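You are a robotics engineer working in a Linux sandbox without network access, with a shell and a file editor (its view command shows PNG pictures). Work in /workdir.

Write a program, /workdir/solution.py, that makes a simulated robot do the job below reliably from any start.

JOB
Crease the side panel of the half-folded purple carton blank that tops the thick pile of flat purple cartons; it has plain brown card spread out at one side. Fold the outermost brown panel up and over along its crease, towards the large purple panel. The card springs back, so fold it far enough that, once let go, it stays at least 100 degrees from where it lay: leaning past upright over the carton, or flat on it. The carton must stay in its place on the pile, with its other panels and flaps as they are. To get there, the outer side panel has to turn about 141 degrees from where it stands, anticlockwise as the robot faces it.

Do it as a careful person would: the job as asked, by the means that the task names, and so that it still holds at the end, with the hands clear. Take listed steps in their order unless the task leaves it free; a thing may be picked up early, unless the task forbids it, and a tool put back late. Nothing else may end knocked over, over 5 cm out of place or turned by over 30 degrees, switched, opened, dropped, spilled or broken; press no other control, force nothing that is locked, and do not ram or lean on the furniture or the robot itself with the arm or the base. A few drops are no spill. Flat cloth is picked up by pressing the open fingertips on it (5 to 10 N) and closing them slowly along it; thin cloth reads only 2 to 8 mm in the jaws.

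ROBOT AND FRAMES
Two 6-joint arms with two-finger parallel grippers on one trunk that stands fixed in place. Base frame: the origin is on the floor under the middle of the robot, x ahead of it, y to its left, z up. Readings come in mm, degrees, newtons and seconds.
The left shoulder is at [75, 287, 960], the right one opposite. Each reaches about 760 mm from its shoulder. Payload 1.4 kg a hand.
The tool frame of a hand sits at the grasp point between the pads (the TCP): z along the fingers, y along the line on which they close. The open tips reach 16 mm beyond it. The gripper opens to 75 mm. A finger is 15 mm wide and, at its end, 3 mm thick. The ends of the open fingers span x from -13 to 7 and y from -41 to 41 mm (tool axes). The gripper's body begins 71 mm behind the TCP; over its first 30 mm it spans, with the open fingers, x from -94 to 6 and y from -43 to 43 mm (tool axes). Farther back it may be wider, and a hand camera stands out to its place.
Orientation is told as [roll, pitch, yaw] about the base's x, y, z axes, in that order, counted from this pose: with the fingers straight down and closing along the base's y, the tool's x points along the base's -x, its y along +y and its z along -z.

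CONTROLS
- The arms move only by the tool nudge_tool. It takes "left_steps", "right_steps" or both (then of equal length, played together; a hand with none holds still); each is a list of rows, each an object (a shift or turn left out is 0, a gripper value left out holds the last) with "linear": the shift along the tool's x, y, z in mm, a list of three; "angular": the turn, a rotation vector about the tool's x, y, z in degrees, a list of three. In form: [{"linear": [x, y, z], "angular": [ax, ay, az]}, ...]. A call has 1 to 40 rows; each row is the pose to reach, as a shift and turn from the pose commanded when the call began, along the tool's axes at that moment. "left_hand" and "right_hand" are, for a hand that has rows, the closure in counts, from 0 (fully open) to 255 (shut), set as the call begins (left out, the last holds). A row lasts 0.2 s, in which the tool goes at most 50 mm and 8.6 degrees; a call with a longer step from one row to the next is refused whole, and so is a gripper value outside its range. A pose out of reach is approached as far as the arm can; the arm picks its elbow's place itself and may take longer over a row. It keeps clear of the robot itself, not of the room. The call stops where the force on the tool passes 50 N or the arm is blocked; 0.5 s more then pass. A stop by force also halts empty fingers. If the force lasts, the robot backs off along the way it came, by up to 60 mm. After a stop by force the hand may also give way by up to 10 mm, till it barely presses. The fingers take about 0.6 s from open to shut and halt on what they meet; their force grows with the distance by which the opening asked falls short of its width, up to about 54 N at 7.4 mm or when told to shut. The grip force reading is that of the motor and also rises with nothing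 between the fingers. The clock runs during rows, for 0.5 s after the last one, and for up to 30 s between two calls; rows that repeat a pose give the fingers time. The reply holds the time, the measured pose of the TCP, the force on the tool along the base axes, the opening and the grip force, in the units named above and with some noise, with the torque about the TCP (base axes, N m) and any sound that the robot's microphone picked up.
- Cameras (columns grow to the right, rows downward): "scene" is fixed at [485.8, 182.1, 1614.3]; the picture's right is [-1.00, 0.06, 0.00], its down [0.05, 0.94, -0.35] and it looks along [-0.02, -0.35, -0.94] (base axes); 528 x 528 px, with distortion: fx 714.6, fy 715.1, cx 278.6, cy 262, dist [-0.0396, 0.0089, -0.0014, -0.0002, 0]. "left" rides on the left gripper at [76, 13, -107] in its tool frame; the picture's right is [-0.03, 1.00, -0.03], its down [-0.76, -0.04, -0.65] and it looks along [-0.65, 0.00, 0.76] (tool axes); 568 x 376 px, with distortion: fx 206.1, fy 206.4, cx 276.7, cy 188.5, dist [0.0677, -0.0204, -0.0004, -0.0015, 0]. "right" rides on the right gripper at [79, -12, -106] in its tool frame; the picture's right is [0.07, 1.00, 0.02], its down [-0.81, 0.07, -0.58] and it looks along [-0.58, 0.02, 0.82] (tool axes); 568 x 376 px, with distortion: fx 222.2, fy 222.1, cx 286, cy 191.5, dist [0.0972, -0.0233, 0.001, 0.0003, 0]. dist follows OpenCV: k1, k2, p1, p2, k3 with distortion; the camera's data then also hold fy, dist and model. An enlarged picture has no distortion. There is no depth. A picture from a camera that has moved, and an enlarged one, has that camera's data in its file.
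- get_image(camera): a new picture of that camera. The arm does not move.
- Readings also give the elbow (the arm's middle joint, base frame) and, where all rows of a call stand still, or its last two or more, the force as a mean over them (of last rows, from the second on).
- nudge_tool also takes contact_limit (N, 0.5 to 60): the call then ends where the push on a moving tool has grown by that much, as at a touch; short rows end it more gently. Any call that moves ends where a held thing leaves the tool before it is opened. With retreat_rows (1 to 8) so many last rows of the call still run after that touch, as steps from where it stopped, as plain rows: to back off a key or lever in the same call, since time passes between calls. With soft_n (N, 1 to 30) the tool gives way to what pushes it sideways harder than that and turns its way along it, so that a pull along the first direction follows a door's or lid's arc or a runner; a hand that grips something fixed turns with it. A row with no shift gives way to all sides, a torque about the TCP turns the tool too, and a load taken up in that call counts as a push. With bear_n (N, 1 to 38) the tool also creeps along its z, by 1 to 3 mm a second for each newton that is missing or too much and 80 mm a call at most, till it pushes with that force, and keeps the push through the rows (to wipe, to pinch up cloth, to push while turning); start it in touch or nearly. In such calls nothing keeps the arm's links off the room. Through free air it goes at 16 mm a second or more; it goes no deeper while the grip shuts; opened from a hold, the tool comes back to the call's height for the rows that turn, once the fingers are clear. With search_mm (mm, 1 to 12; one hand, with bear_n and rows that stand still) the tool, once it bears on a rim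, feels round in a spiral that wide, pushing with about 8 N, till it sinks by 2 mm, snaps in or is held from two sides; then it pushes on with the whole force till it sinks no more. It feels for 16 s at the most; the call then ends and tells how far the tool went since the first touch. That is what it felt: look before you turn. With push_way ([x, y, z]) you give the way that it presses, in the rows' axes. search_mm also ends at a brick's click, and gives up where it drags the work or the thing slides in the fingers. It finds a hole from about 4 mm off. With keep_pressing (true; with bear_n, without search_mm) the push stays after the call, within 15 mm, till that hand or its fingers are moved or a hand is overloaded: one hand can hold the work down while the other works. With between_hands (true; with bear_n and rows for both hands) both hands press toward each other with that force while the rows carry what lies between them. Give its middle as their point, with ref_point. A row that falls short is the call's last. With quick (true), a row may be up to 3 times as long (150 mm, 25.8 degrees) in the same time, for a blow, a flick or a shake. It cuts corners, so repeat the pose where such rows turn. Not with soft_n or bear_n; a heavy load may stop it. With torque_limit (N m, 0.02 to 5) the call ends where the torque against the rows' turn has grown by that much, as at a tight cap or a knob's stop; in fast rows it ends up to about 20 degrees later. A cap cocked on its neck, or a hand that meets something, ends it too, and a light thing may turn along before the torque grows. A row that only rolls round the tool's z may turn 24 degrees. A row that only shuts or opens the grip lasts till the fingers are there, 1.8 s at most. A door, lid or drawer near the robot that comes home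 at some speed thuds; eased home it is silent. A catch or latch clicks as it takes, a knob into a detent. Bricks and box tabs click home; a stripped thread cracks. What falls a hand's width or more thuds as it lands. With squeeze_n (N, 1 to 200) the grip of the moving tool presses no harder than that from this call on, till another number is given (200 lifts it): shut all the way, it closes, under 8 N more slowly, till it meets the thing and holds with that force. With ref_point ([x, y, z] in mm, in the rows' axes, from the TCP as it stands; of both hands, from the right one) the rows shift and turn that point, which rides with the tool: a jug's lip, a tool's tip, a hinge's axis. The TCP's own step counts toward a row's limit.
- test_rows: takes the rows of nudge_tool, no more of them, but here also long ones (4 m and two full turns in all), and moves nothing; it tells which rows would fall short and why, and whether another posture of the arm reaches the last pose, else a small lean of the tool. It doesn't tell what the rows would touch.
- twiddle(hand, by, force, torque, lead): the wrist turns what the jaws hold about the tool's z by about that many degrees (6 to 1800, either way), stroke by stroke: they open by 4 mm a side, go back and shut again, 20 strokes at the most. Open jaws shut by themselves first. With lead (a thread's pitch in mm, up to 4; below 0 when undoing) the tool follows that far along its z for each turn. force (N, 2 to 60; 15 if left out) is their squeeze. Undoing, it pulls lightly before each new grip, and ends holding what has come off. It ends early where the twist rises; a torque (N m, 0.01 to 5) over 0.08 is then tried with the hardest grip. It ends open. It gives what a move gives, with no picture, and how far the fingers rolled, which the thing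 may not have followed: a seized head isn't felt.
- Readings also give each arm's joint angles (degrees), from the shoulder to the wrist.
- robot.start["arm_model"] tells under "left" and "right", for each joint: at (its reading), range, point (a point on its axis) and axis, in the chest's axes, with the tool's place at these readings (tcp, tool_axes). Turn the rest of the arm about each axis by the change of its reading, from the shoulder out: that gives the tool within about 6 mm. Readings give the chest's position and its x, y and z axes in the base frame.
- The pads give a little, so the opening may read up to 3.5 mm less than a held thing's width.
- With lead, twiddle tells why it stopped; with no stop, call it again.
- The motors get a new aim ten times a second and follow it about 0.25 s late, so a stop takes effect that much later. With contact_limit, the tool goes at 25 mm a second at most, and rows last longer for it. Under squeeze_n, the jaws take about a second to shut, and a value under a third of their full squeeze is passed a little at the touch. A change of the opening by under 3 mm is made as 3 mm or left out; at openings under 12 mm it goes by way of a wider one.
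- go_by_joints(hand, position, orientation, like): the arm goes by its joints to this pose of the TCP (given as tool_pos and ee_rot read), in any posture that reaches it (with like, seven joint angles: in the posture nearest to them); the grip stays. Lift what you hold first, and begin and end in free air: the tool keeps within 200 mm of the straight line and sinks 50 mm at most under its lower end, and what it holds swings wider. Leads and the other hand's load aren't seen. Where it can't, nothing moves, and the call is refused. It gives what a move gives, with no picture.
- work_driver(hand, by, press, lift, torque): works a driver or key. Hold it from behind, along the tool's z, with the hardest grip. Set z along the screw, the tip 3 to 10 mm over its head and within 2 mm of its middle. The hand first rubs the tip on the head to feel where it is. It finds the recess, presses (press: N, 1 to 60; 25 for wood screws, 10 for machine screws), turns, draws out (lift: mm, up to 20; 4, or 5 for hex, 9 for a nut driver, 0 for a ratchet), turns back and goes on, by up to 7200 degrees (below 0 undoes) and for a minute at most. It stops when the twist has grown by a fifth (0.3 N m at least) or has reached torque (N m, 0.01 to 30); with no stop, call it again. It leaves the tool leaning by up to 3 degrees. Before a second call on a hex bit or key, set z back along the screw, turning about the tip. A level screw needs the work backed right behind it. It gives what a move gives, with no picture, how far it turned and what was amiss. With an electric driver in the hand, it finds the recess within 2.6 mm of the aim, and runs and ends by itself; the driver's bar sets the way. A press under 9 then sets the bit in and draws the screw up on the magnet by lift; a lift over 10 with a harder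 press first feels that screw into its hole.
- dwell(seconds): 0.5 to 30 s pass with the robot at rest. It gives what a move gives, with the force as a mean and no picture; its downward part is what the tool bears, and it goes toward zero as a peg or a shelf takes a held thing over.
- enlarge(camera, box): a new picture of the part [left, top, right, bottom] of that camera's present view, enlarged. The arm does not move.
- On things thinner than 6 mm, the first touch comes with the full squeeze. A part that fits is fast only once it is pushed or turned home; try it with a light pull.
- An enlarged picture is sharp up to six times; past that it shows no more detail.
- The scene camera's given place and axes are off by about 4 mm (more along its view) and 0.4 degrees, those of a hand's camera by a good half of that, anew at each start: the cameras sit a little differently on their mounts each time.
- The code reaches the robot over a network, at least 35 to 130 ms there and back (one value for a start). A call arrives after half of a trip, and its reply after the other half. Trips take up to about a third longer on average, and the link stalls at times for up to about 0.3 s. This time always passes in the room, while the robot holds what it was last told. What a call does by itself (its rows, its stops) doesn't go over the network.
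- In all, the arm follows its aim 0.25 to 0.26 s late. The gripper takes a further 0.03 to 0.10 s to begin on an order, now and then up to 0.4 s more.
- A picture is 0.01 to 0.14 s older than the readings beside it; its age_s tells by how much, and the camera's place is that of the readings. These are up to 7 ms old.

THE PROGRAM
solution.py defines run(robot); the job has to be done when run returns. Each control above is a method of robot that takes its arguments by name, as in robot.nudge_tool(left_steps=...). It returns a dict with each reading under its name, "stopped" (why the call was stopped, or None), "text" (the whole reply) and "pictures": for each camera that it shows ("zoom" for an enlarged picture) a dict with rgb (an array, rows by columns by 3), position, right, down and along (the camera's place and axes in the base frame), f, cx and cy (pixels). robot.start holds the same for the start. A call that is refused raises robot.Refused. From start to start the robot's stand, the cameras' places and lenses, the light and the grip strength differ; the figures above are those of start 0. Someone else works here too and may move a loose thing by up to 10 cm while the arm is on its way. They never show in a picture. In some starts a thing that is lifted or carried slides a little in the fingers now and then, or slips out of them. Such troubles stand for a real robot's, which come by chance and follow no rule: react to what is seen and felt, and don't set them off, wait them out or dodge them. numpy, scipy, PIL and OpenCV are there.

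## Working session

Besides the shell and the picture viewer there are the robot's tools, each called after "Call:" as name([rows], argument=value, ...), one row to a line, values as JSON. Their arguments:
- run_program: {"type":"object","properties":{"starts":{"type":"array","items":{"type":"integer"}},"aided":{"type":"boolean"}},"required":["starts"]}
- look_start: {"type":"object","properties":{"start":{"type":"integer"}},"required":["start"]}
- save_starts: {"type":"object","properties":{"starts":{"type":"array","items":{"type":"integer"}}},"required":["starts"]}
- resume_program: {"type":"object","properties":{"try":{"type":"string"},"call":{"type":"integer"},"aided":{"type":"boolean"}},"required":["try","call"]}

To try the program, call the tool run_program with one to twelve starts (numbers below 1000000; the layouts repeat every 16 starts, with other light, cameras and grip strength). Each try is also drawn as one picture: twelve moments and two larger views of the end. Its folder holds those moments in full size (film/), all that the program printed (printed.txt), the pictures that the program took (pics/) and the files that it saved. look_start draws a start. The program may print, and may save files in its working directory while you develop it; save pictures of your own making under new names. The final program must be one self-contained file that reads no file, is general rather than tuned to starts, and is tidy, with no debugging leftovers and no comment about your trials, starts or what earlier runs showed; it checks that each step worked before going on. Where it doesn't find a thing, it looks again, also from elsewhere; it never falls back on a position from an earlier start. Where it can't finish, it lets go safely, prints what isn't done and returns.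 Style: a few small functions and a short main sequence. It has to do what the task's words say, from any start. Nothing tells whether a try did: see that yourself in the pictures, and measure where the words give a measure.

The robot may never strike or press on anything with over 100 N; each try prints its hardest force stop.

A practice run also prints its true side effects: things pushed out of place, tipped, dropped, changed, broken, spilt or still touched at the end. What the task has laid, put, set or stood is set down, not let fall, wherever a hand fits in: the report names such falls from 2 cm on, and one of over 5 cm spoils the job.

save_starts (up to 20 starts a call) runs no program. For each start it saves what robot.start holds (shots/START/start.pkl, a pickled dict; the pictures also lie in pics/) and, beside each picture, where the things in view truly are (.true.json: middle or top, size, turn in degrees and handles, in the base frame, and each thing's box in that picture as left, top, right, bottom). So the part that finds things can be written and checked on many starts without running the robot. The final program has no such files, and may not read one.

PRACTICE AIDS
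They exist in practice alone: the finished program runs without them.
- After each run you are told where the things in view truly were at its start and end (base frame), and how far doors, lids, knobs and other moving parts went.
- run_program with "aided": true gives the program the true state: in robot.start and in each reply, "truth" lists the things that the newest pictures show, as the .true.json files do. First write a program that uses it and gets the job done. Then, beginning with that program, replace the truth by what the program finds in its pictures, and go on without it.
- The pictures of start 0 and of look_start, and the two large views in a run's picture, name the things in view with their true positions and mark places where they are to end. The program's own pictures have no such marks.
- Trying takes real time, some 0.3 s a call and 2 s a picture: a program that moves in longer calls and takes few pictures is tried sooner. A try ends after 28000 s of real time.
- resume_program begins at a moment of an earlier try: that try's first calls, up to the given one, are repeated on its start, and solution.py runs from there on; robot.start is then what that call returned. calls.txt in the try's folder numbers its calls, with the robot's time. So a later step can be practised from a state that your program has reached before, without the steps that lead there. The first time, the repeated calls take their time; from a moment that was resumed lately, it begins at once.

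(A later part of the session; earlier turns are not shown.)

View /workdir/pics/all_hand.png

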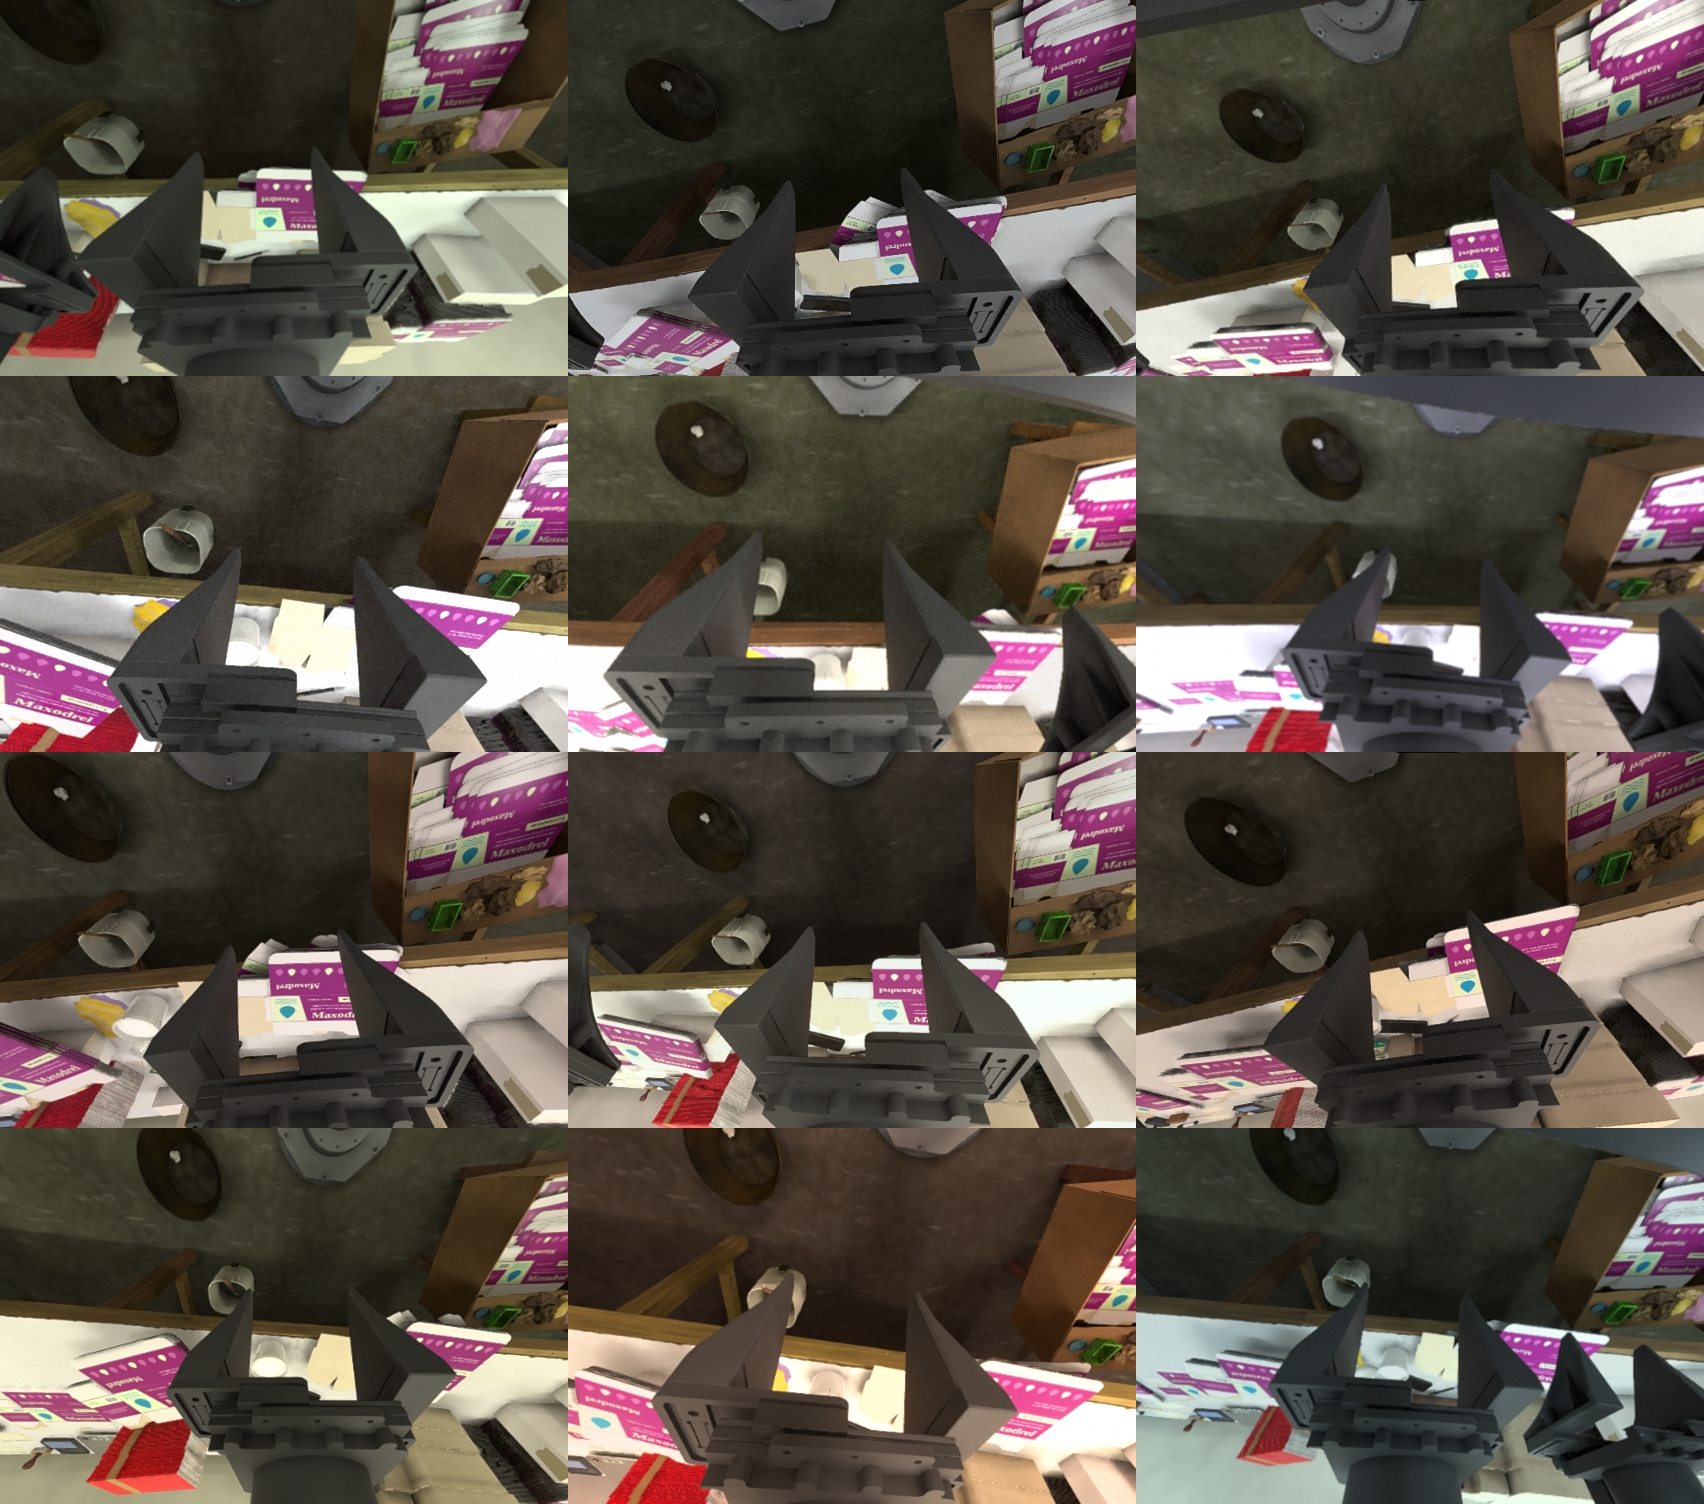

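View /workdir/pics/a.png

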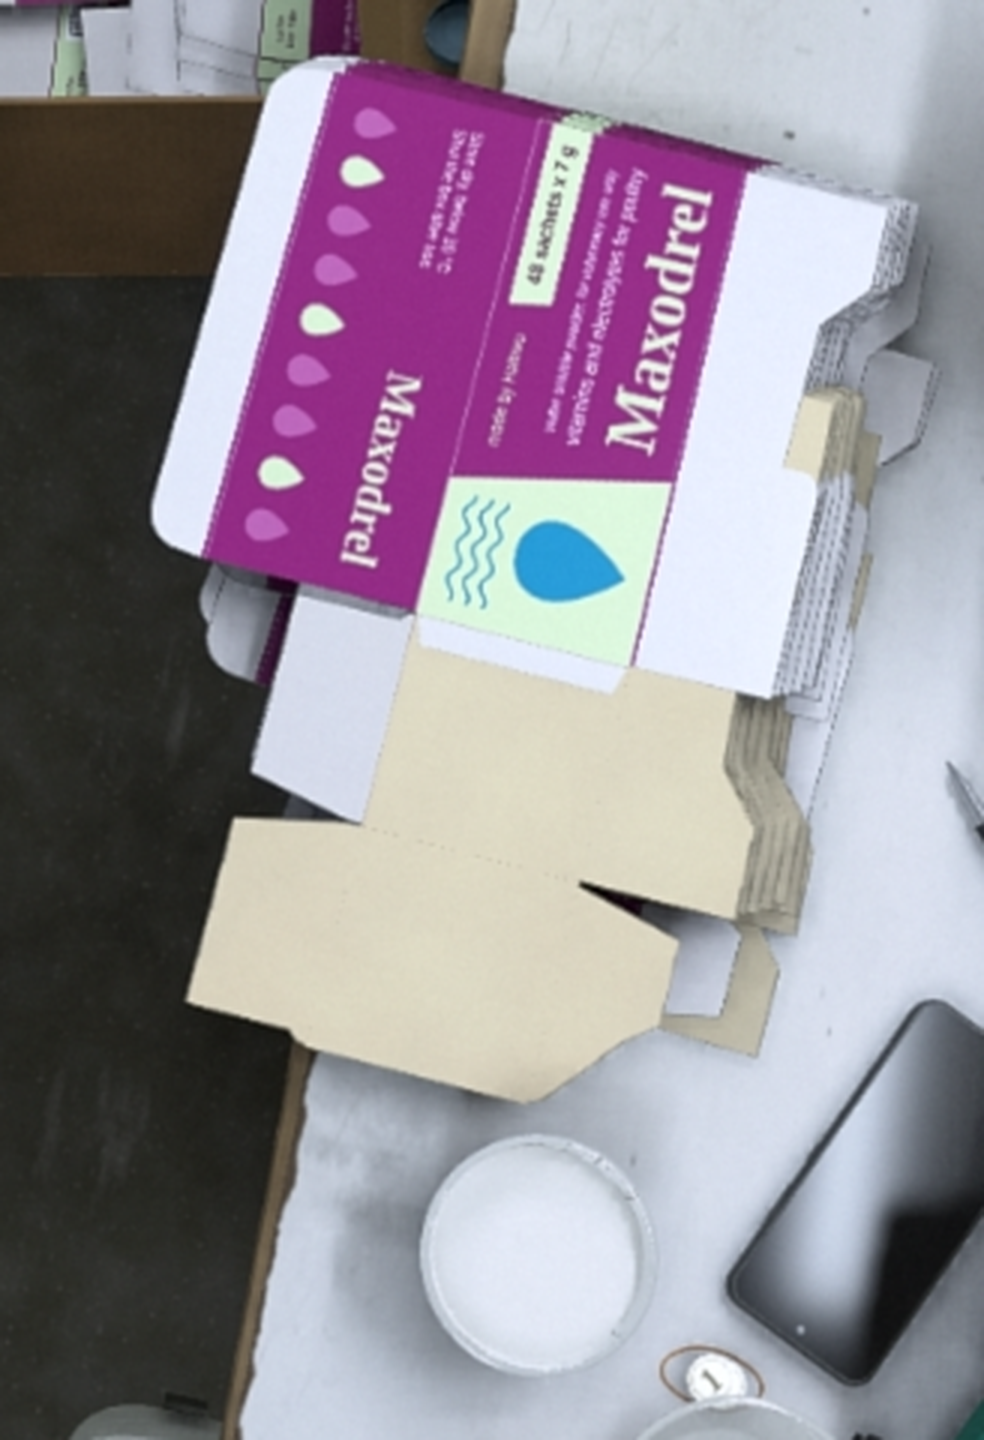

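```bash
cd /workdir; mkdir -p dev; cat > dev/kin.py <<'E'
import numpy as np,pickle
from scipy.spatial.transform import Rotation as Rot
from scipy.optimize import least_squares
R0=np.diag([-1.,1,-1])
def fk(m,q,chest=np.array([0,0,960.])):
    R=np.eye(3);t=np.zeros(3);pts=[]
    for a,p,q0,qi in zip(m['axis'],m['point'],m['at'],q):
        a=np.array(a);p=np.array(p)
        pts.append(R@p+t+chest)
        Ri=Rot.from_rotvec(a*np.radians(qi-q0)).as_matrix()
        t=t+R@(p-Ri@p);R=R@Ri
    return R@np.array(m['tcp'])+t+chest,R@np.array(m['tool_axes']).T,pts
def ik(m,p,R,q0=None):
    idx=[0,1,3,4,5,6];rg=np.array(m['range'])[idx]
    def full(x):
        q=np.zeros(7);q[idx]=x;return q
    def f(x):
        a,B,_=fk(m,full(x));return np.r_[a-p,200*Rot.from_matrix(B@R.T).as_rotvec()]
    x0=np.clip(np.array(q0 if q0 is not None else [20,60,0,60,0,90,0.])[idx],rg[:,0]+1,rg[:,1]-1)
    s=least_squares(f,x0,bounds=(rg[:,0],rg[:,1]))
    return full(s.x),np.linalg.norm(s.fun)
def aim(heading,pitch,roll):
    "fingers point to heading (deg from +x), pitch below level; roll about tool z"
    return Rot.from_euler('z',heading,degrees=True).as_matrix()@Rot.from_euler('y',-(90-pitch),degrees=True).as_matrix()@R0@Rot.from_euler('z',roll,degrees=True).as_matrix()
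E
cat > solution.py <<'E'
import numpy as np, pickle
from scipy.spatial.transform import Rotation as Rot
R0=np.diag([-1.,1,-1])
def aim(heading,pitch,roll):
    return Rot.from_euler('z',heading,degrees=True).as_matrix()@Rot.from_euler('y',-(90-pitch),degrees=True).as_matrix()@R0@Rot.from_euler('z',roll,degrees=True).as_matrix()
def rpy(R): return Rot.from_matrix(R@R0).as_euler('xyz',degrees=True).tolist()
def run(robot):
    out={}
    still=[{"linear":[0,0,0]}]*4
    for c in (0,128,255):
        r=robot.nudge_tool(right_steps=still,right_hand=c)
        print(r['right_opening'], list(r['pictures']))
        out['open',c]=robot.get_image(camera='right')
        out['open',c]['op']=r['right_opening']
    print(out['open',255]['text'])
    for k,(h,p,ro,c) in enumerate([(0,10,90,255),(0,10,0,255),(0,10,0,0)]):
        r=robot.go_by_joints(hand='right',position=[560,-140,1000],orientation=rpy(aim(h,p,ro)))
        r=robot.nudge_tool(right_steps=still,right_hand=c)
        print(rpy(aim(h,p,ro)),r['text'])
        out['side',k]=robot.enlarge(camera='scene',box=[150,0,450,300])
        out['side',k]['r']=r
        print(out['side',k]['text'], {a:(b if a!='rgb' else b.shape) for a,b in out['side',k]['pictures']['zoom'].items()})
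    pickle.dump(out,open('out.pkl','wb'))
E
```

```text
(no output)
```

Call:
run_program(starts=[0], aided=true)

```text
start 0: the program ran to its end; ended at 14 s after 15 calls; force stops 0; side effects: none; picture: runs/003_start0/film.png
truly, at the start (base frame, mm): outer side panel middle [595.0, -93.0, 794.0], turned to -0.5 degrees (shut 0.0, open 180.0); outer dust flap middle [523.0, -88.0, 794.0], turned to -0.0 degrees (shut 0.0, open 90.0); tuck flap middle [463.0, 176.0, 795.0], turned to -0.0 degrees (shut 0.0, open 90.0); lid panel middle [522.0, 172.0, 795.0], turned to 0.4 degrees (shut 0.0, open -90.0); glue tub middle [621.0, -202.0, 792.0], turned -45.0 degrees; glue tab middle [605.0, 41.0, 796.0], turned to -0.0 degrees (shut 0.0, open 90.0); outer bottom flap middle [661.0, -93.0, 794.0], turned to -0.0 degrees (shut 0.0, open 90.0); carton blank middle [607.0, 71.0, 795.0], turned -94.0 degrees; glued carton middle [581.0, 121.0, 793.0], turned -94.0 degrees; front panel middle [615.0, 164.0, 796.0], turned to 180.0 degrees (shut 180.0, open 0.0); glued carton middle [582.0, 126.0, 791.0], turned -95.0 degrees; glued carton middle [584.0, 122.0, 789.0], turned -94.0 degrees; rag middle [600.0, -353.0, 757.0], its own corners [[550.0, -332.0, 757.0], [567.0, -410.0, 757.0], [657.0, -376.0, 757.0], [635.0, -312.0, 757.0]], 100% lying open; glued carton middle [586.0, 131.0, 786.0], turned -95.0 degrees; glued carton middle [589.0, 123.0, 784.0], turned -93.0 degrees; glued carton middle [587.0, 134.0, 781.0], turned -95.0 degrees
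truly, at the end (base frame, mm): outer side panel middle [595.0, -93.0, 794.0], turned to -0.5 degrees (shut 0.0, open 180.0); outer dust flap middle [523.0, -88.0, 794.0], turned to -0.0 degrees (shut 0.0, open 90.0); glue tub middle [621.0, -202.0, 792.0], turned -45.0 degrees; outer bottom flap middle [661.0, -93.0, 794.0], turned to -0.0 degrees (shut 0.0, open 90.0); glue tab middle [605.0, 41.0, 796.0], turned to -0.0 degrees (shut 0.0, open 90.0); coin middle [706.0, -221.0, 761.0], turned 24.0 degrees; coin middle [710.0, -224.0, 759.0], turned -46.0 degrees; carton blank middle [607.0, 71.0, 795.0], turned -94.0 degrees; rubber band middle [737.0, -241.0, 757.0], turned -9.0 degrees; back bottom flap middle [685.0, 62.0, 795.0], turned to 0.1 degrees (shut 0.0, open 90.0); rag middle [600.0, -353.0, 757.0], its own corners [[550.0, -332.0, 757.0], [567.0, -410.0, 757.0], [657.0, -376.0, 757.0], [635.0, -312.0, 757.0]], 100% lying open; tuck flap middle [463.0, 176.0, 795.0], turned to -0.0 degrees (shut 0.0, open 90.0); glued carton middle [620.0, 68.0, 760.0], turned -97.0 degrees; shallow tub middle [749.0, -299.0, 774.0], turned -91.0 degrees; rag middle [638.0, -366.0, 760.0], its own corners [[592.0, -320.0, 758.0], [570.0, -407.0, 758.0], [722.0, -410.0, 757.0], [706.0, -308.0, 772.0]], 100% lying open; mobile phone middle [801.0, -150.0, 762.0], turned -117.0 degrees
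truly, parts that move: outer side panel turns from 0 (shut) to 180 (open) degrees: -0.5 at the start, -0.5 to -0.5 on the way, -0.5 at the end; outer dust flap turns from 0 (shut) to 90 (open) degrees: -0 at the start, -0 to -0 on the way, -0 at the end; tuck flap turns from 0 (shut) to 90 (open) degrees: -0 at the start, -0 to -0 on the way, -0 at the end; lid panel turns from 0 (shut) to -90 (open) degrees: 0.4 at the start, 0.4 to 0.4 on the way, 0.4 at the end; glue tab turns from 0 (shut) to 90 (open) degrees: -0 at the start, -0 to -0 on the way, -0 at the end; outer bottom flap turns from 0 (shut) to 90 (open) degrees: -0 at the start, -0 to -0 on the way, -0 at the end; front panel turns from 180 (shut) to 0 (open) degrees: 180 at the start, 180 to 180 on the way, 180 at the end; back bottom flap turns from 0 (shut) to 90 (open) degrees: 0.1 at the start, 0.1 to 0.1 on the way, 0.1 at the end
8,  182.1, 1614.3]), 'right': array([-0.9985,  0.0553,  0.    ]), 'down': array([ 0.0519,  0.9366, -0.3464]), 'along': array([-0.0191, -0.3459, -0.9381]), 'f': 1250.1, 'cx': 226.1, 'cy': 460.9, 'age_s': 0.048, 'rgb': (528, 528, 3)}
[0.0, -80.0, 0.0] t: 10.9
left_tool_pos: [261.4, 82.6, 1026.7]
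left_ee_rot: [0.1, -0.4, -0.2]
left_contact_force: [-0.6, 0.8, -0.2]
left_mean force: [0.02, 0.09, -0.04]
left_moment: [-0.03, 0.0, -0.01]
left_opening: 75.1
left_finger_force: 0.1
left_joint angles: [41.8, 13.1, 0.0, 79.2, 87.5, 90.4, 41.6]
left_elbow: [119.1, 247.1, 1217.1]
right_tool_pos: [559.7, -141.4, 989.9]
right_ee_rot: [-0.6, -79.1, 0.5]
right_contact_force: [0.2, -0.2, -3.2]
right_mean force: [0.48, -0.55, -2.62]
right_moment: [0.06, -0.02, 0.03]
right_opening: 0.0
right_finger_force: 41.3
right_joint angles: [24.7, 16.1, 0.0, 119.8, -33.9, 114.3, 4.9]
right_elbow: [145.2, -261.0, 1214.0]
right joints allow a turn about the tool's z of: [110.0, -120.0]
chest position: [-0.0, -0.1, 960.1]
chest axes: [[1.0, 0.0, 0.0], [0.0, 1.0, 0.0], [0.0, 0.0, 1.0]]
1.75 times; it has an f, cx and cy of its own {'position': array([ 485.8,  182.1, 1614.3]), 'right': array([-0.9985,  0.0553,  0.    ]), 'down': array([ 0.0519,  0.9366, -0.3464]), 'along': array([-0.0191, -0.3459, -0.9381]), 'f': 1250.1, 'cx': 226.1, 'cy': 460.9, 'age_s': 0.036, 'rgb': (528, 528, 3)}
[0.0, -80.0, 0.0] t: 13.6
left_tool_pos: [261.4, 82.6, 1026.7]
left_ee_rot: [0.1, -0.4, -0.2]
left_contact_force: [0.5, 0.0, 0.5]
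left_mean force: [-0.06, 0.09, 0.11]
left_moment: [-0.02, 0.01, 0.01]
left_opening: 75.1
left_finger_force: 0.1
left_joint angles: [41.8, 13.1, 0.0, 79.2, 87.5, 90.4, 41.6]
left_elbow: [119.1, 247.1, 1217.1]
right_tool_pos: [559.2, -140.8, 990.6]
right_ee_rot: [-1.0, -79.2, 1.0]
right_contact_force: [1.1, -0.3, -2.8]
right_mean force: [0.47, -0.54, -2.3]
right_moment: [0.0, 0.0, 0.03]
right_opening: 75.1
right_finger_force: 0.0
right_joint angles: [24.9, 16.1, 0.0, 119.7, -33.9, 114.4, 4.8]
right_elbow: [144.1, -260.9, 1214.0]
right joints allow a turn about the tool's z of: [110.0, -120.0]
chest position: [-0.0, -0.1, 960.1]
chest axes: [[1.0, 0.0, 0.0], [0.0, 1.0, 0.0], [0.0, 0.0, 1.0]]
1.75 times; it has an f, cx and cy of its own {'position': array([ 485.8,  182.1, 1614.3]), 'right': array([-0.9985,  0.0553,  0.    ]), 'down': array([ 0.0519,  0.9366, -0.3464]), 'along': array([-0.0191, -0.3459, -0.9381]), 'f': 1250.1, 'cx': 226.1, 'cy': 460.9, 'age_s': 0.039, 'rgb': (528, 528, 3)}
```

```bash
cd /workdir; ls runs/003_start0 runs/003_start0/pics; head -c 1500 runs/003_start0/printed.txt; cat runs/003_start0/calls.txt | cut -c1-150; python3 -c "
import pickle,numpy as np
from PIL import Image
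o=pickle.load(open('runs/003_start0/out.pkl','rb'))
im=Image.new('RGB',(568*3,376+528))
for i,c in enumerate((0,128,255)):
    im.paste(Image.fromarray(o['open',c]['pictures']['right']['rgb']),(568*i,0))
    a=o['side',i]['pictures']['zoom']['rgb']
    im.paste(Image.fromarray((255*(a/255.)**0.6).astype('uint8')),(568*i,376))
im.save('pics/a.png')
"
```

```text
runs/003_start0:
calls.txt
film
film.png
out.pkl
pics
printed.txt
solution.py

runs/003_start0/pics:
000_left.json
000_left.png
000_right.json
000_right.png
000_scene.json
000_scene.png
002_right.json
002_right.png
004_right.json
004_right.png
006_right.json
006_right.png
010_zoom.json
010_zoom.png
013_zoom.json
013_zoom.png
017_zoom.json
017_zoom.png
75.1 []
37.0 []
0.0 []
taken
[79.99999999999999, -1.2722218725854067e-14, -90.0] t: 8.0
left_tool_pos: [261.4, 82.6, 1026.7]
left_ee_rot: [0.1, -0.4, -0.2]
left_contact_force: [-0.2, 0.2, -0.7]
left_mean force: [-0.29, -0.17, -0.18]
left_moment: [0.0, 0.04, 0.03]
left_opening: 75.1
left_finger_force: 0.0
left_joint angles: [41.8, 13.1, 0.0, 79.2, 87.5, 90.4, 41.6]
left_elbow: [119.1, 247.1, 1217.1]
right_tool_pos: [560.5, -138.3, 1007.3]
right_ee_rot: [80.7, -0.1, -89.6]
right_contact_force: [0.0, 0.3, 2.2]
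right_mean force: [0.05, 0.23, 2.4]
right_moment: [-0.08, 0.07, -0.04]
right_opening: 0.0
right_finger_force: 41.2
right_joint angles: [19.1, 16.3, 0.0, 128.8, -45.3, 108.4, 93.0]
right_elbow: [149.0, -268.9, 1212.9]
right joints allow a turn about the tool's z of: [20.0, -210.0]
chest position: [-0.0, -0.1, 960.1]
chest axes: [[1.0, 0.0, 0.0], [0.0, 1.0, 0.0], [0.0, 0.0, 1.0]]
1.75 times; it has an f, cx and cy of its own {'position': array([ 485.8,  182.1, 1614.3]), 'right': array([-0.9985,  0.0553,  0.    ]), 'down': array([ 0.0519,  0.9366, -0.3464]), 'along': array([-0.0191, -0.3459, -0.9381]), 'f': 1250.1, 'cx': 226.1, 'cy': 460.9, 'age_s': 0.048, 'rgb': (528, 528, 3)}
[0.0, -80.0, 0.0] t: 10.9
left_tool_pos: [261.4, 82.6, 1026.7]
left_ee_rot: [0.1, -0.4, -0.2]
left_contact_force: [-0.6, 0.8, -0.2]
left_mean force: [0.02, 0.09, -0.04]
left_moment: [-0.03, 0.0, -0.01]
left_opening: 75.1
left_finger_force: 0.1
left_joint angles: [41.8, 13.1, 0.0, 79.2, 87.5, 90.4, 41.61 1.4 s nudge_tool
2 1.5 s get_image
3 3.1 s nudge_tool
4 3.2 s get_image
5 4.9 s nudge_tool
6 5.0 s get_image
7 6.6 s go_by_joints
8 8.0 s nudge_tool
9 8.1 s enlarge
10 9.5 s go_by_joints
11 10.9 s nudge_tool
12 11.0 s enlarge
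13 11.8 s go_by_joints
14 13.6 s nudge_tool
15 13.8 s enlarge
```

View /workdir/pics/a.png

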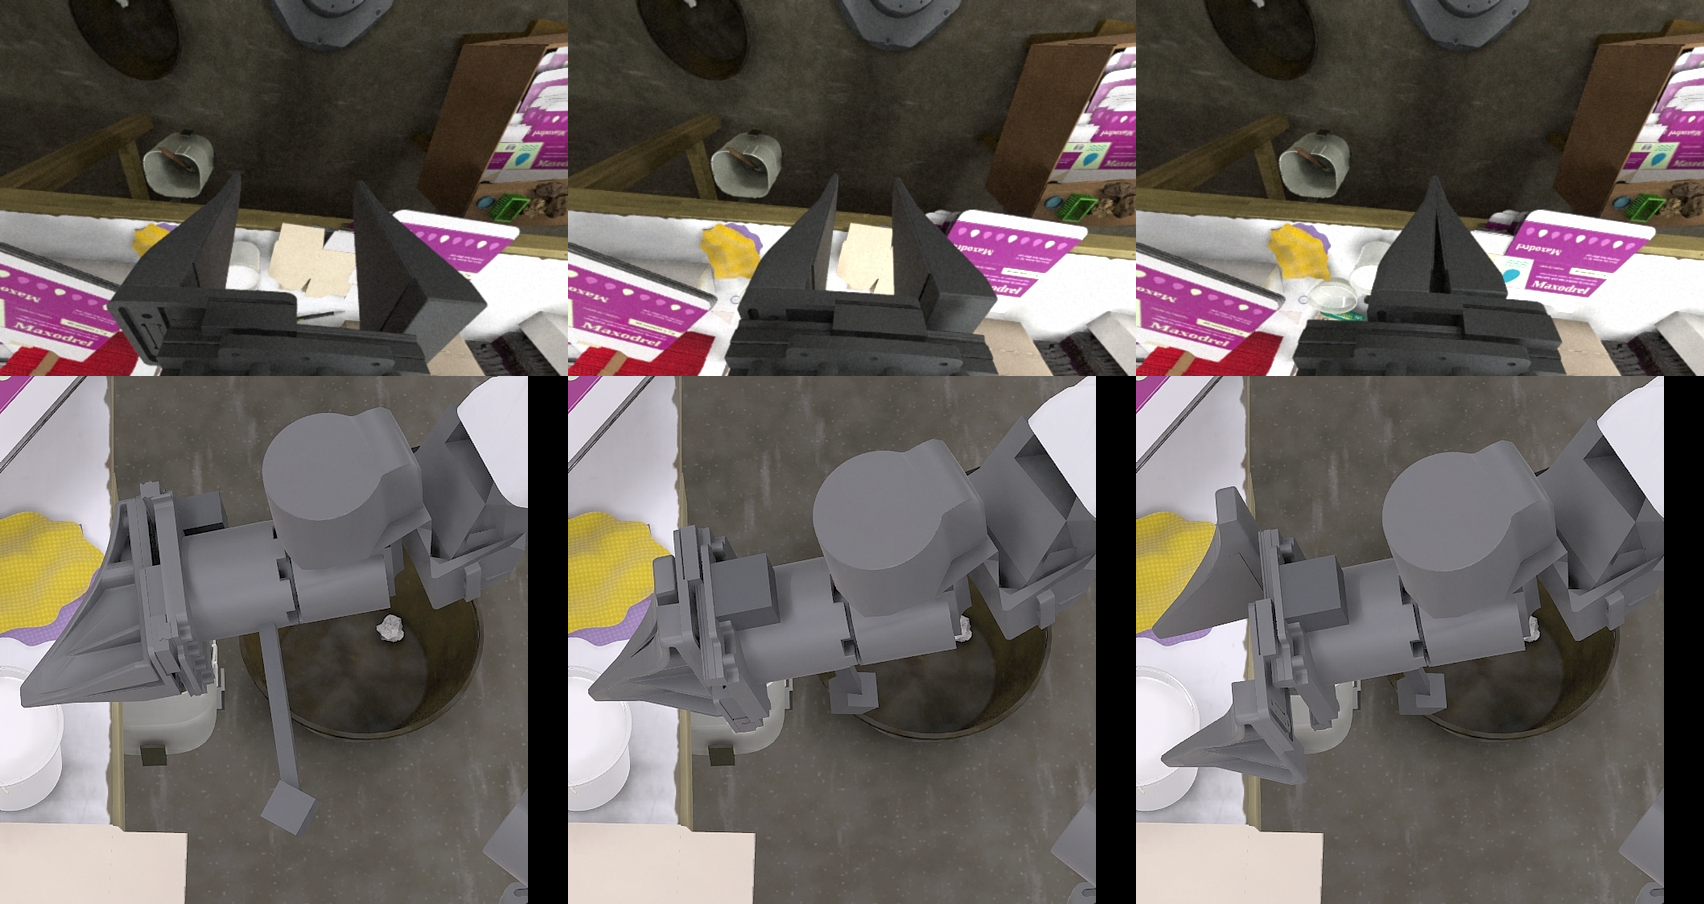

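```bash
cd /workdir; cat > dev/common.py <<'E'
import json,pickle,numpy as np,cv2
def truth(i):
    T={}
    for c in ['scene','left','right']:
        for t in json.load(open(f'/workdir/shots/{i}/pics/000_{c}.true.json'))['things']:
            T.setdefault(t['name'],t)
    return T
def tframe(T):
    p=T['outer side panel'];o=np.array(p['pivot'],float)
    d=np.array(T['outer dust flap']['pivot'])-o
    yaw=np.arctan2(d[1],d[0])-np.pi/2
    c,s=np.cos(yaw),np.sin(yaw)
    return o,np.array([[c,-s,0],[s,c,0],[0,0,1]])
def start(i): return pickle.load(open(f'/workdir/shots/{i}/start.pkl','rb'))
def project(pic,P):
    A=np.array([pic['right'],pic['down'],pic['along']]);c=(P-pic['position'])@A.T
    x,y=c[...,0]/c[...,2],c[...,1]/c[...,2]
    k1,k2,p1,p2,k3=pic.get('dist',np.zeros(5));r=x*x+y*y;g=1+r*(k1+r*(k2+r*k3))
    return np.stack([pic['f']*(x*g+2*p1*x*y+p2*(r+2*x*x))+pic['cx'],pic.get('fy',pic['f'])*(y*g+p1*(r+2*y*y)+2*p2*x*y)+pic['cy']],-1)
def rect(pic,o,R,us,vs,w=0):
    U,V=np.meshgrid(us,vs,indexing='ij');P=o+np.stack([U,V,U*0+w],-1)@R.T
    m=project(pic,P).astype('f4');return cv2.remap(pic['rgb'],m[...,0],m[...,1],cv2.INTER_CUBIC)
E
cat > dev/r1.py <<'E'
from common import *
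from PIL import Image
tiles=[]
for i in range(16):
    o,R=tframe(truth(i));pic=start(i)['pictures']['scene']
    a=rect(pic,o,R,np.arange(200,-120,-1.),np.arange(130,-290,-1.),31).copy()
    for u in range(-100,200,50): cv2.line(a,(0,200-u),(420,200-u),(0,255,255) if u else (255,0,0),1)
    for v in range(-250,130,50): cv2.line(a,(130-v,0),(130-v,320),(0,255,255) if v else (255,0,0),1)
    cv2.putText(a,str(i),(5,20),0,0.7,(255,0,0),2)
    tiles.append(a)
Image.fromarray(np.vstack([np.hstack(tiles[k:k+4]) for k in range(0,16,4)])).save('/workdir/pics/a.png')
E
cd dev; python3 r1.py
```

```text
(no output)
```

View /workdir/pics/a.png

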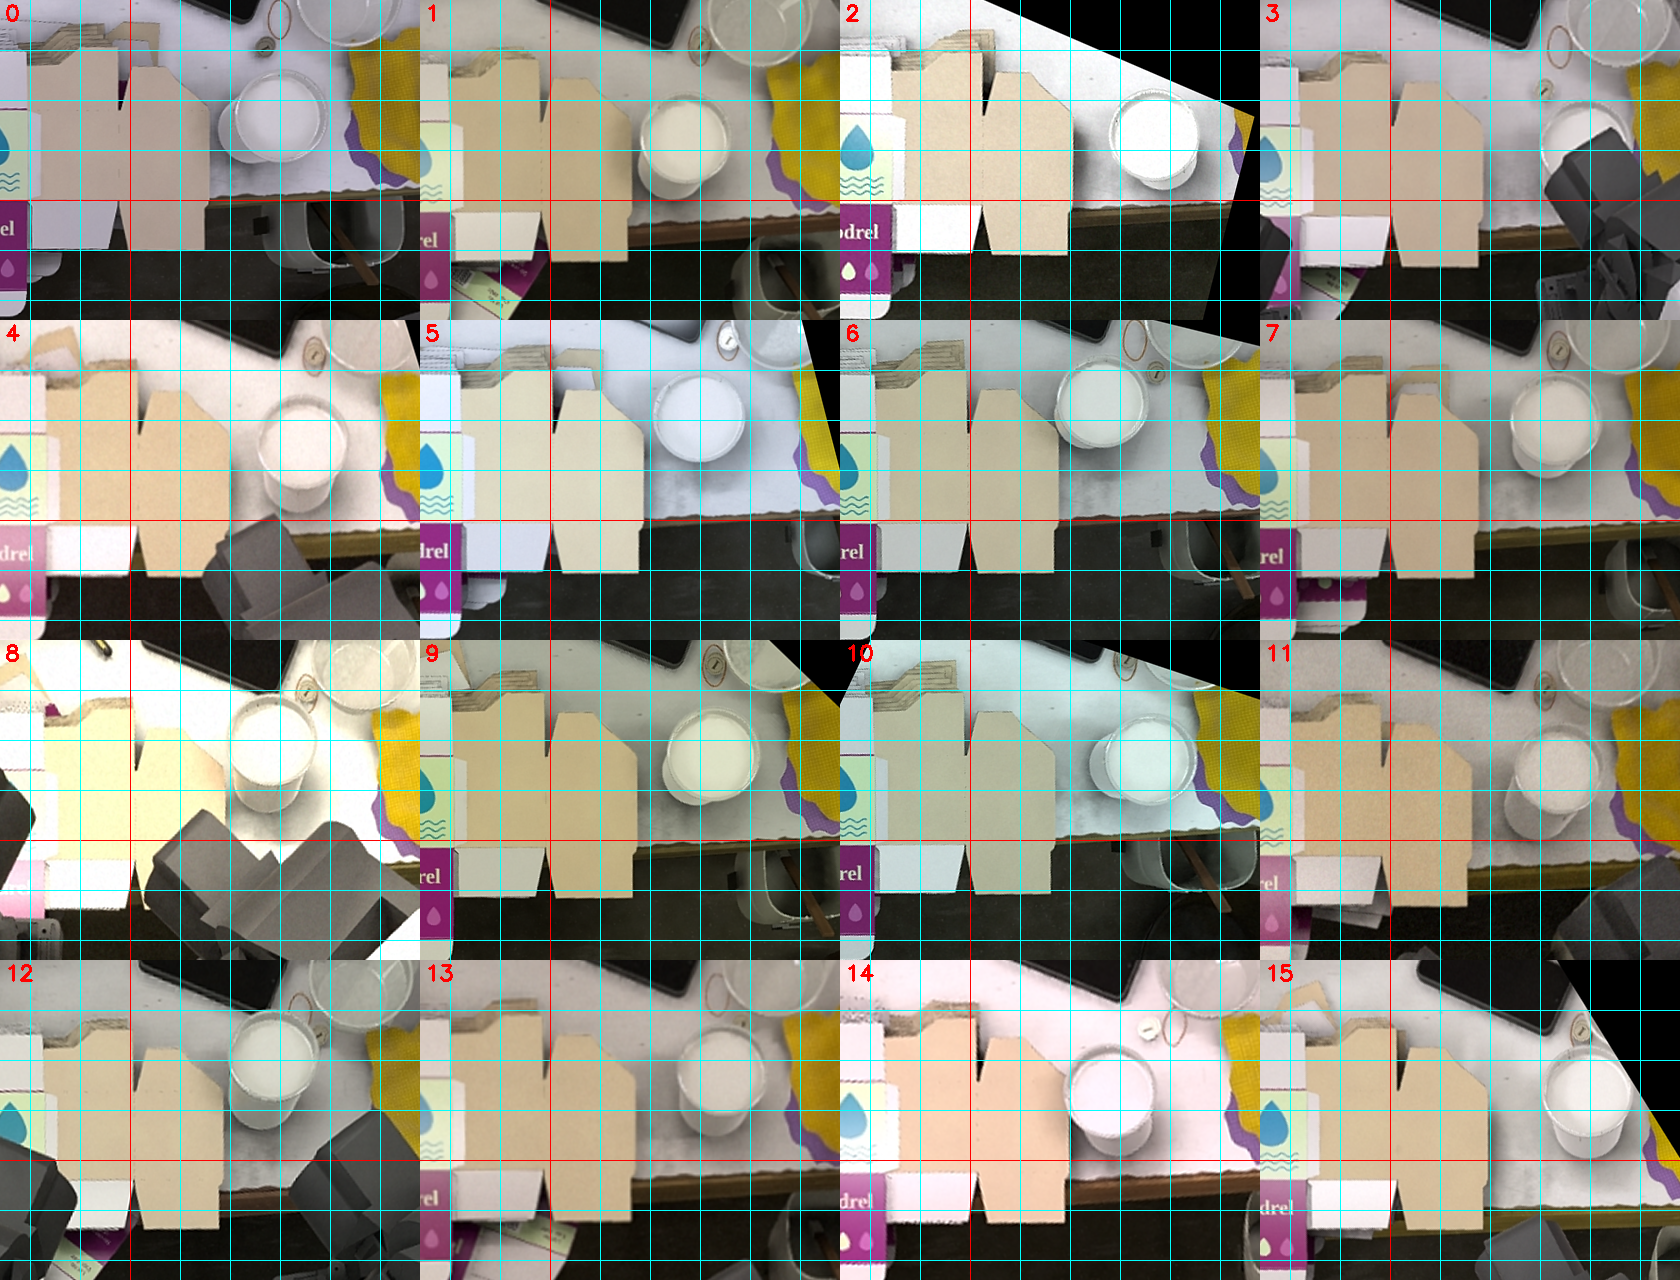

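```bash
cd /workdir; cat > solution.py <<'E'
import numpy as np, pickle
from scipy.spatial.transform import Rotation as Rot
DOWN=np.diag([-1.,1,-1])
TIP=np.array([0,0,16.])
LOG=[]
def turn(axis,deg): return Rot.from_euler(axis,deg,degrees=True).as_matrix()
def aim(heading,pitch,roll): return turn('z',heading)@turn('y',pitch-90)@DOWN@turn('z',roll)
class Hand:
    def __init__(s,robot,side): s.robot,s.side,s.r=robot,side,robot.start
    @property
    def axes(s): return turn('xyz',s.r[s.side+'_ee_rot'])@DOWN
    @property
    def tip(s): return np.array(s.r[s.side+'_tool_pos'])+s.axes@TIP
    def move(s,tip,axes,step=30,grip=None,**opt):
        shift=s.axes.T@(tip-s.tip); rv=Rot.from_matrix(s.axes.T@axes).as_rotvec(degrees=True)
        n=int(max(np.linalg.norm(shift)/step,np.linalg.norm(rv)/7))+1
        rows=[{'linear':(shift*k/n).tolist(),'angular':(rv*k/n).tolist()} for k in range(1,n+1)]
        if grip is not None: opt[s.side+'_hand']=grip
        s.r=s.robot.nudge_tool(**{s.side+'_steps':rows},ref_point=TIP.tolist(),**opt)
        print(s.side,'t',s.r['t'],'err',(s.tip-tip).round(1),Rot.from_matrix(s.axes@axes.T).as_rotvec(degrees=True).round(1),'F',s.r[s.side+'_contact_force'],s.r[s.side+'_joint angles'],s.r['stopped'])
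def snap(robot,cam,tag):
    r=robot.get_image(camera=cam);LOG.append((tag,cam,r))
    T={t['name']:t for t in r.get('truth',[])}
    print('   ',tag,{k:T[k].get('now') for k in ('outer side panel','outer dust flap') if k in T},T.get('outer side panel',{}).get('pivot'))
def run(robot):
    tr=robot.start['truth']
    T={t['name']:t for t in tr}
    o=np.array(T['outer side panel']['pivot']);d=np.array(T['outer dust flap']['pivot'])-o
    C=turn('z',np.degrees(np.arctan2(d[1],d[0]))-90)
    P=lambda *a:o+C@np.array(a,float)
    L,R=Hand(robot,'left'),Hand(robot,'right')
    hp=P(35,170,0);A=aim(np.degrees(np.arctan2(hp[1]-300,hp[0]-60)),50,0)
    L.move(P(0,170,170),A,grip=128);snap(robot,'left','lview')
    L.move(P(35,170,30),A);L.move(P(35,170,25),A);snap(robot,'left','labove')
    for k in range(6):
        L.move(L.tip*[0,0,1]+hp*[1,1,0]-[0,0,12],A,step=5)
    snap(robot,'left','lhold')
    A=C@aim(25,30,90)
    R.move(P(-20,-110,130),A,grip=255);snap(robot,'right','rview')
    A=C@aim(25,5,90)
    R.move(P(-80,-110,60),A);snap(robot,'right','rview2')
    R.move(P(-80,-110,-20),A);R.move(P(-80,-110,-20),A);snap(robot,'right','rlow')
    R.move(P(-35,-88,-20),A,step=10);R.move(P(5,-68,-18),A,step=10);snap(robot,'right','under')
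    for th in (0,15,30,45,60,75,90,105,120,135,150,160):
        r=np.interp(th,[0,60,150],[68,68,55]);u=np.interp(th,[0,45],[10,28]);p=np.interp(th,[30,135],[5,28])
        R.move(P(u,-r*np.cos(np.radians(th)),r*np.sin(np.radians(th))),C@aim(28,p,90),step=8)
        snap(robot,'right',th)
        if th in(90,150): snap(robot,'left',th)
    robot.dwell(seconds=2)
    R.move(P(10,-10,70),R.axes,step=10);snap(robot,'right','rel')
    R.move(P(-60,-60,110),R.axes,step=20);snap(robot,'right','rel2');snap(robot,'left','rel2')
    L.move(P(35,170,60),L.axes,step=10)
    L.move(P(-100,200,170),L.axes)
    for k in range(3):
        robot.dwell(seconds=10);snap(robot,'scene','end')
    pickle.dump(LOG,open('log.pkl','wb'))
E
```

```text
(no output)
```

Call:
run_program(starts=[0], aided=true)

```text
start 0: the program ran to its end; ended at 82 s after 62 calls; force stops 0; side effects: none; picture: runs/004_start0/film.png
truly, at the start (base frame, mm): outer side panel middle [595.0, -93.0, 794.0], turned to -0.5 degrees (shut 0.0, open 180.0); outer dust flap middle [523.0, -88.0, 794.0], turned to -0.0 degrees (shut 0.0, open 90.0); tuck flap middle [463.0, 176.0, 795.0], turned to -0.0 degrees (shut 0.0, open 90.0); lid panel middle [522.0, 172.0, 795.0], turned to 0.4 degrees (shut 0.0, open -90.0); glue tub middle [621.0, -202.0, 792.0], turned -45.0 degrees; glue tab middle [605.0, 41.0, 796.0], turned to -0.0 degrees (shut 0.0, open 90.0); outer bottom flap middle [661.0, -93.0, 794.0], turned to -0.0 degrees (shut 0.0, open 90.0); carton blank middle [607.0, 71.0, 795.0], turned -94.0 degrees; glued carton middle [581.0, 121.0, 793.0], turned -94.0 degrees; front panel middle [615.0, 164.0, 796.0], turned to 180.0 degrees (shut 180.0, open 0.0); glued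 carton middle [582.0, 126.0, 791.0], turned -95.0 degrees; glued carton middle [584.0, 122.0, 789.0], turned -94.0 degrees; rag middle [600.0, -353.0, 757.0], its own corners [[550.0, -332.0, 757.0], [567.0, -410.0, 757.0], [657.0, -376.0, 757.0], [635.0, -312.0, 757.0]], 100% lying open; glued carton middle [586.0, 131.0, 786.0], turned -95.0 degrees; glued carton middle [589.0, 123.0, 784.0], turned -93.0 degrees; glued carton middle [587.0, 134.0, 781.0], turned -95.0 degrees
truly, at the end (base frame, mm): outer side panel middle [577.0, -87.0, 794.0], turned to -1.4 degrees (shut 0.0, open 180.0); outer dust flap middle [506.0, -80.0, 794.0], turned to -0.1 degrees (shut 0.0, open 90.0); tuck flap middle [452.0, 186.0, 795.0], turned to 0.0 degrees (shut 0.0, open 90.0); lid panel middle [512.0, 180.0, 795.0], turned to 0.1 degrees (shut 0.0, open -90.0); outer bottom flap middle [644.0, -88.0, 794.0], turned to -0.0 degrees (shut 0.0, open 90.0); glue tub middle [621.0, -202.0, 792.0], turned -45.0 degrees; glue tab middle [591.0, 47.0, 795.0], turned to -0.2 degrees (shut 0.0, open 90.0); front panel middle [604.0, 170.0, 795.0], turned to 180.0 degrees (shut 180.0, open 0.0); carton blank middle [594.0, 76.0, 795.0], turned -96.0 degrees; glued carton middle [594.0, 118.0, 793.0], turned -94.0 degrees; glued carton middle [595.0, 124.0, 791.0], turned -95.0 degrees; glued carton middle [596.0, 120.0, 789.0], turned -94.0 degrees; glued carton middle [597.0, 129.0, 786.0], turned -95.0 degrees; glued carton middle [597.0, 132.0, 781.0], turned -95.0 degrees; glued carton middle [600.0, 121.0, 784.0], turned -93.0 degrees; glued carton middle [599.0, 136.0, 777.0], turned -95.0 degrees
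truly, parts that move: outer side panel turns from 0 (shut) to 180 (open) degrees: -0.5 at the start, -1.4 to -0.5 on the way, -1.4 at the end; outer dust flap turns from 0 (shut) to 90 (open) degrees: -0 at the start, -0.1 to -0 on the way, -0.1 at the end; tuck flap turns from 0 (shut) to 90 (open) degrees: -0 at the start, -0 to -0 on the way, 0 at the end; lid panel turns from 0 (shut) to -90 (open) degrees: 0.4 at the start, 0 to 0.4 on the way, 0.1 at the end; glue tab turns from 0 (shut) to 90 (open) degrees: -0 at the start, -0.3 to -0 on the way, -0.2 at the end; outer bottom flap turns from 0 (shut) to 90 (open) degrees: -0 at the start, -0 to -0 on the way, -0 at the end; front panel turns from 180 (shut) to 0 (open) degrees: 180 at the start, 180 to 180 on the way, 180 at the end
ter side panel': -1.0, 'outer dust flap': -0.0} [568.0, -46.0, 795.0]
right t 29.4 err [ 0.6 -0.7 -1.5] [0.3 0.3 0.2] F [0.4, -0.8, -4.2] [16.1, 47.9, 0.0, 122.6, -68.8, 82.4, 88.8] None
    60 {'outer side panel': -1.0, 'outer dust flap': -0.0} [568.0, -46.0, 795.0]
right t 30.7 err [ 1.2 -0.3  0.6] [-0.4  0.1 -0. ] F [-0.4, -1.3, -3.3] [18.7, 44.4, 0.0, 120.7, -60.0, 85.4, 88.5] None
    75 {'outer side panel': -1.1} [568.0, -46.0, 795.0]
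right t 32.0 err [ 0.3  0.9 -1.7] [-0.3 -0.2 -0.2] F [-0.9, -0.4, -2.2] [21.2, 43.5, 0.0, 118.2, -53.6, 88.0, 89.0] None
    90 {'outer side panel': -1.1} [568.0, -46.0, 795.0]
    90 {'outer side panel': -1.1} [568.0, -46.0, 795.0]
right t 33.3 err [ 0.2 -0.2  0.6] [0.  0.2 0.1] F [-0.8, -0.4, -4.4] [22.9, 42.7, 0.0, 115.0, -46.1, 89.2, 89.8] None
    105 {'outer side panel': -1.1} [569.0, -46.0, 795.0]
right t 34.6 err [0.9 0.8 7.9] [ 0.3 -0.9  0.1] F [2.4, -0.9, -2.9] [24.7, 42.7, 0.0, 111.7, -40.5, 91.0, 90.3] None
    120 {'outer side panel': -1.1} [569.0, -46.0, 795.0]
right t 36.0 err [ 2.  -0.1  7.2] [ 0.4 -0.6 -0.1] F [0.0, 0.3, 0.4] [25.7, 44.2, 0.0, 107.8, -34.7, 91.9, 91.1] None
    135 {'outer side panel': -1.2} [569.0, -46.0, 795.0]
right t 37.3 err [-2.2 -1.2 -4.6] [-0.4  0.9  0.1] F [-3.9, -2.8, 2.4] [26.6, 47.6, 0.0, 106.8, -35.4, 92.5, 91.4] None
    150 {'outer side panel': -1.2} [569.0, -46.0, 795.0]
    150 {'outer side panel': -1.2} [569.0, -46.0, 795.0]
right t 38.3 err [-0.3  1.1  0.2] [-0.1  0.1  0.3] F [-5.5, -3.2, 3.0] [27.1, 49.2, 0.0, 105.7, -36.8, 92.9, 91.4] None
    160 {'outer side panel': -1.2} [569.0, -46.0, 795.0]
right t 43.5 err [ 0.7  2.  -5. ] [ 0.4 -0.2 -0.4] F [3.3, 2.9, -2.2] [21.1, 35.4, 0.0, 119.0, -36.5, 87.7, 89.0] None
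    rel {'outer side panel': -1.3} [569.0, -46.0, 795.0]
right t 45.2 err [ 2.8 -0.5  4.5] [-0.  -0.2 -0. ] F [4.9, 2.1, -2.2] [17.8, 13.4, 0.0, 138.5, -34.1, 84.9, 87.5] None
    rel2 {'outer side panel': -1.4} [569.0, -46.0, 795.0]
    rel2 {'outer side panel': -1.4} [569.0, -46.0, 795.0]
left t 47.5 err [-23.2   8.4 -57.3] [2.8 7.8 0.2] F [5.7, -1.2, -3.4] [18.1, 45.3, 0.0, 84.5, 15.7, 90.3, 0.0] None
left t 49.5 err [ 2.9 -1.5  4.1] [-0.3 -0.9  0.1] F [3.0, 0.8, 0.7] [18.8, 10.5, 0.0, 96.7, 37.3, 90.8, 0.6] None
    end {'outer side panel': -1.4, 'outer dust flap': -0.1} [536.0, -35.0, 796.0]
    end {'outer side panel': -1.4, 'outer dust flap': -0.1} [536.0, -35.0, 796.0]
    end {'outer side panel': -1.4, 'outer dust flap': -0.1} [536.0, -35.0, 796.0]
```

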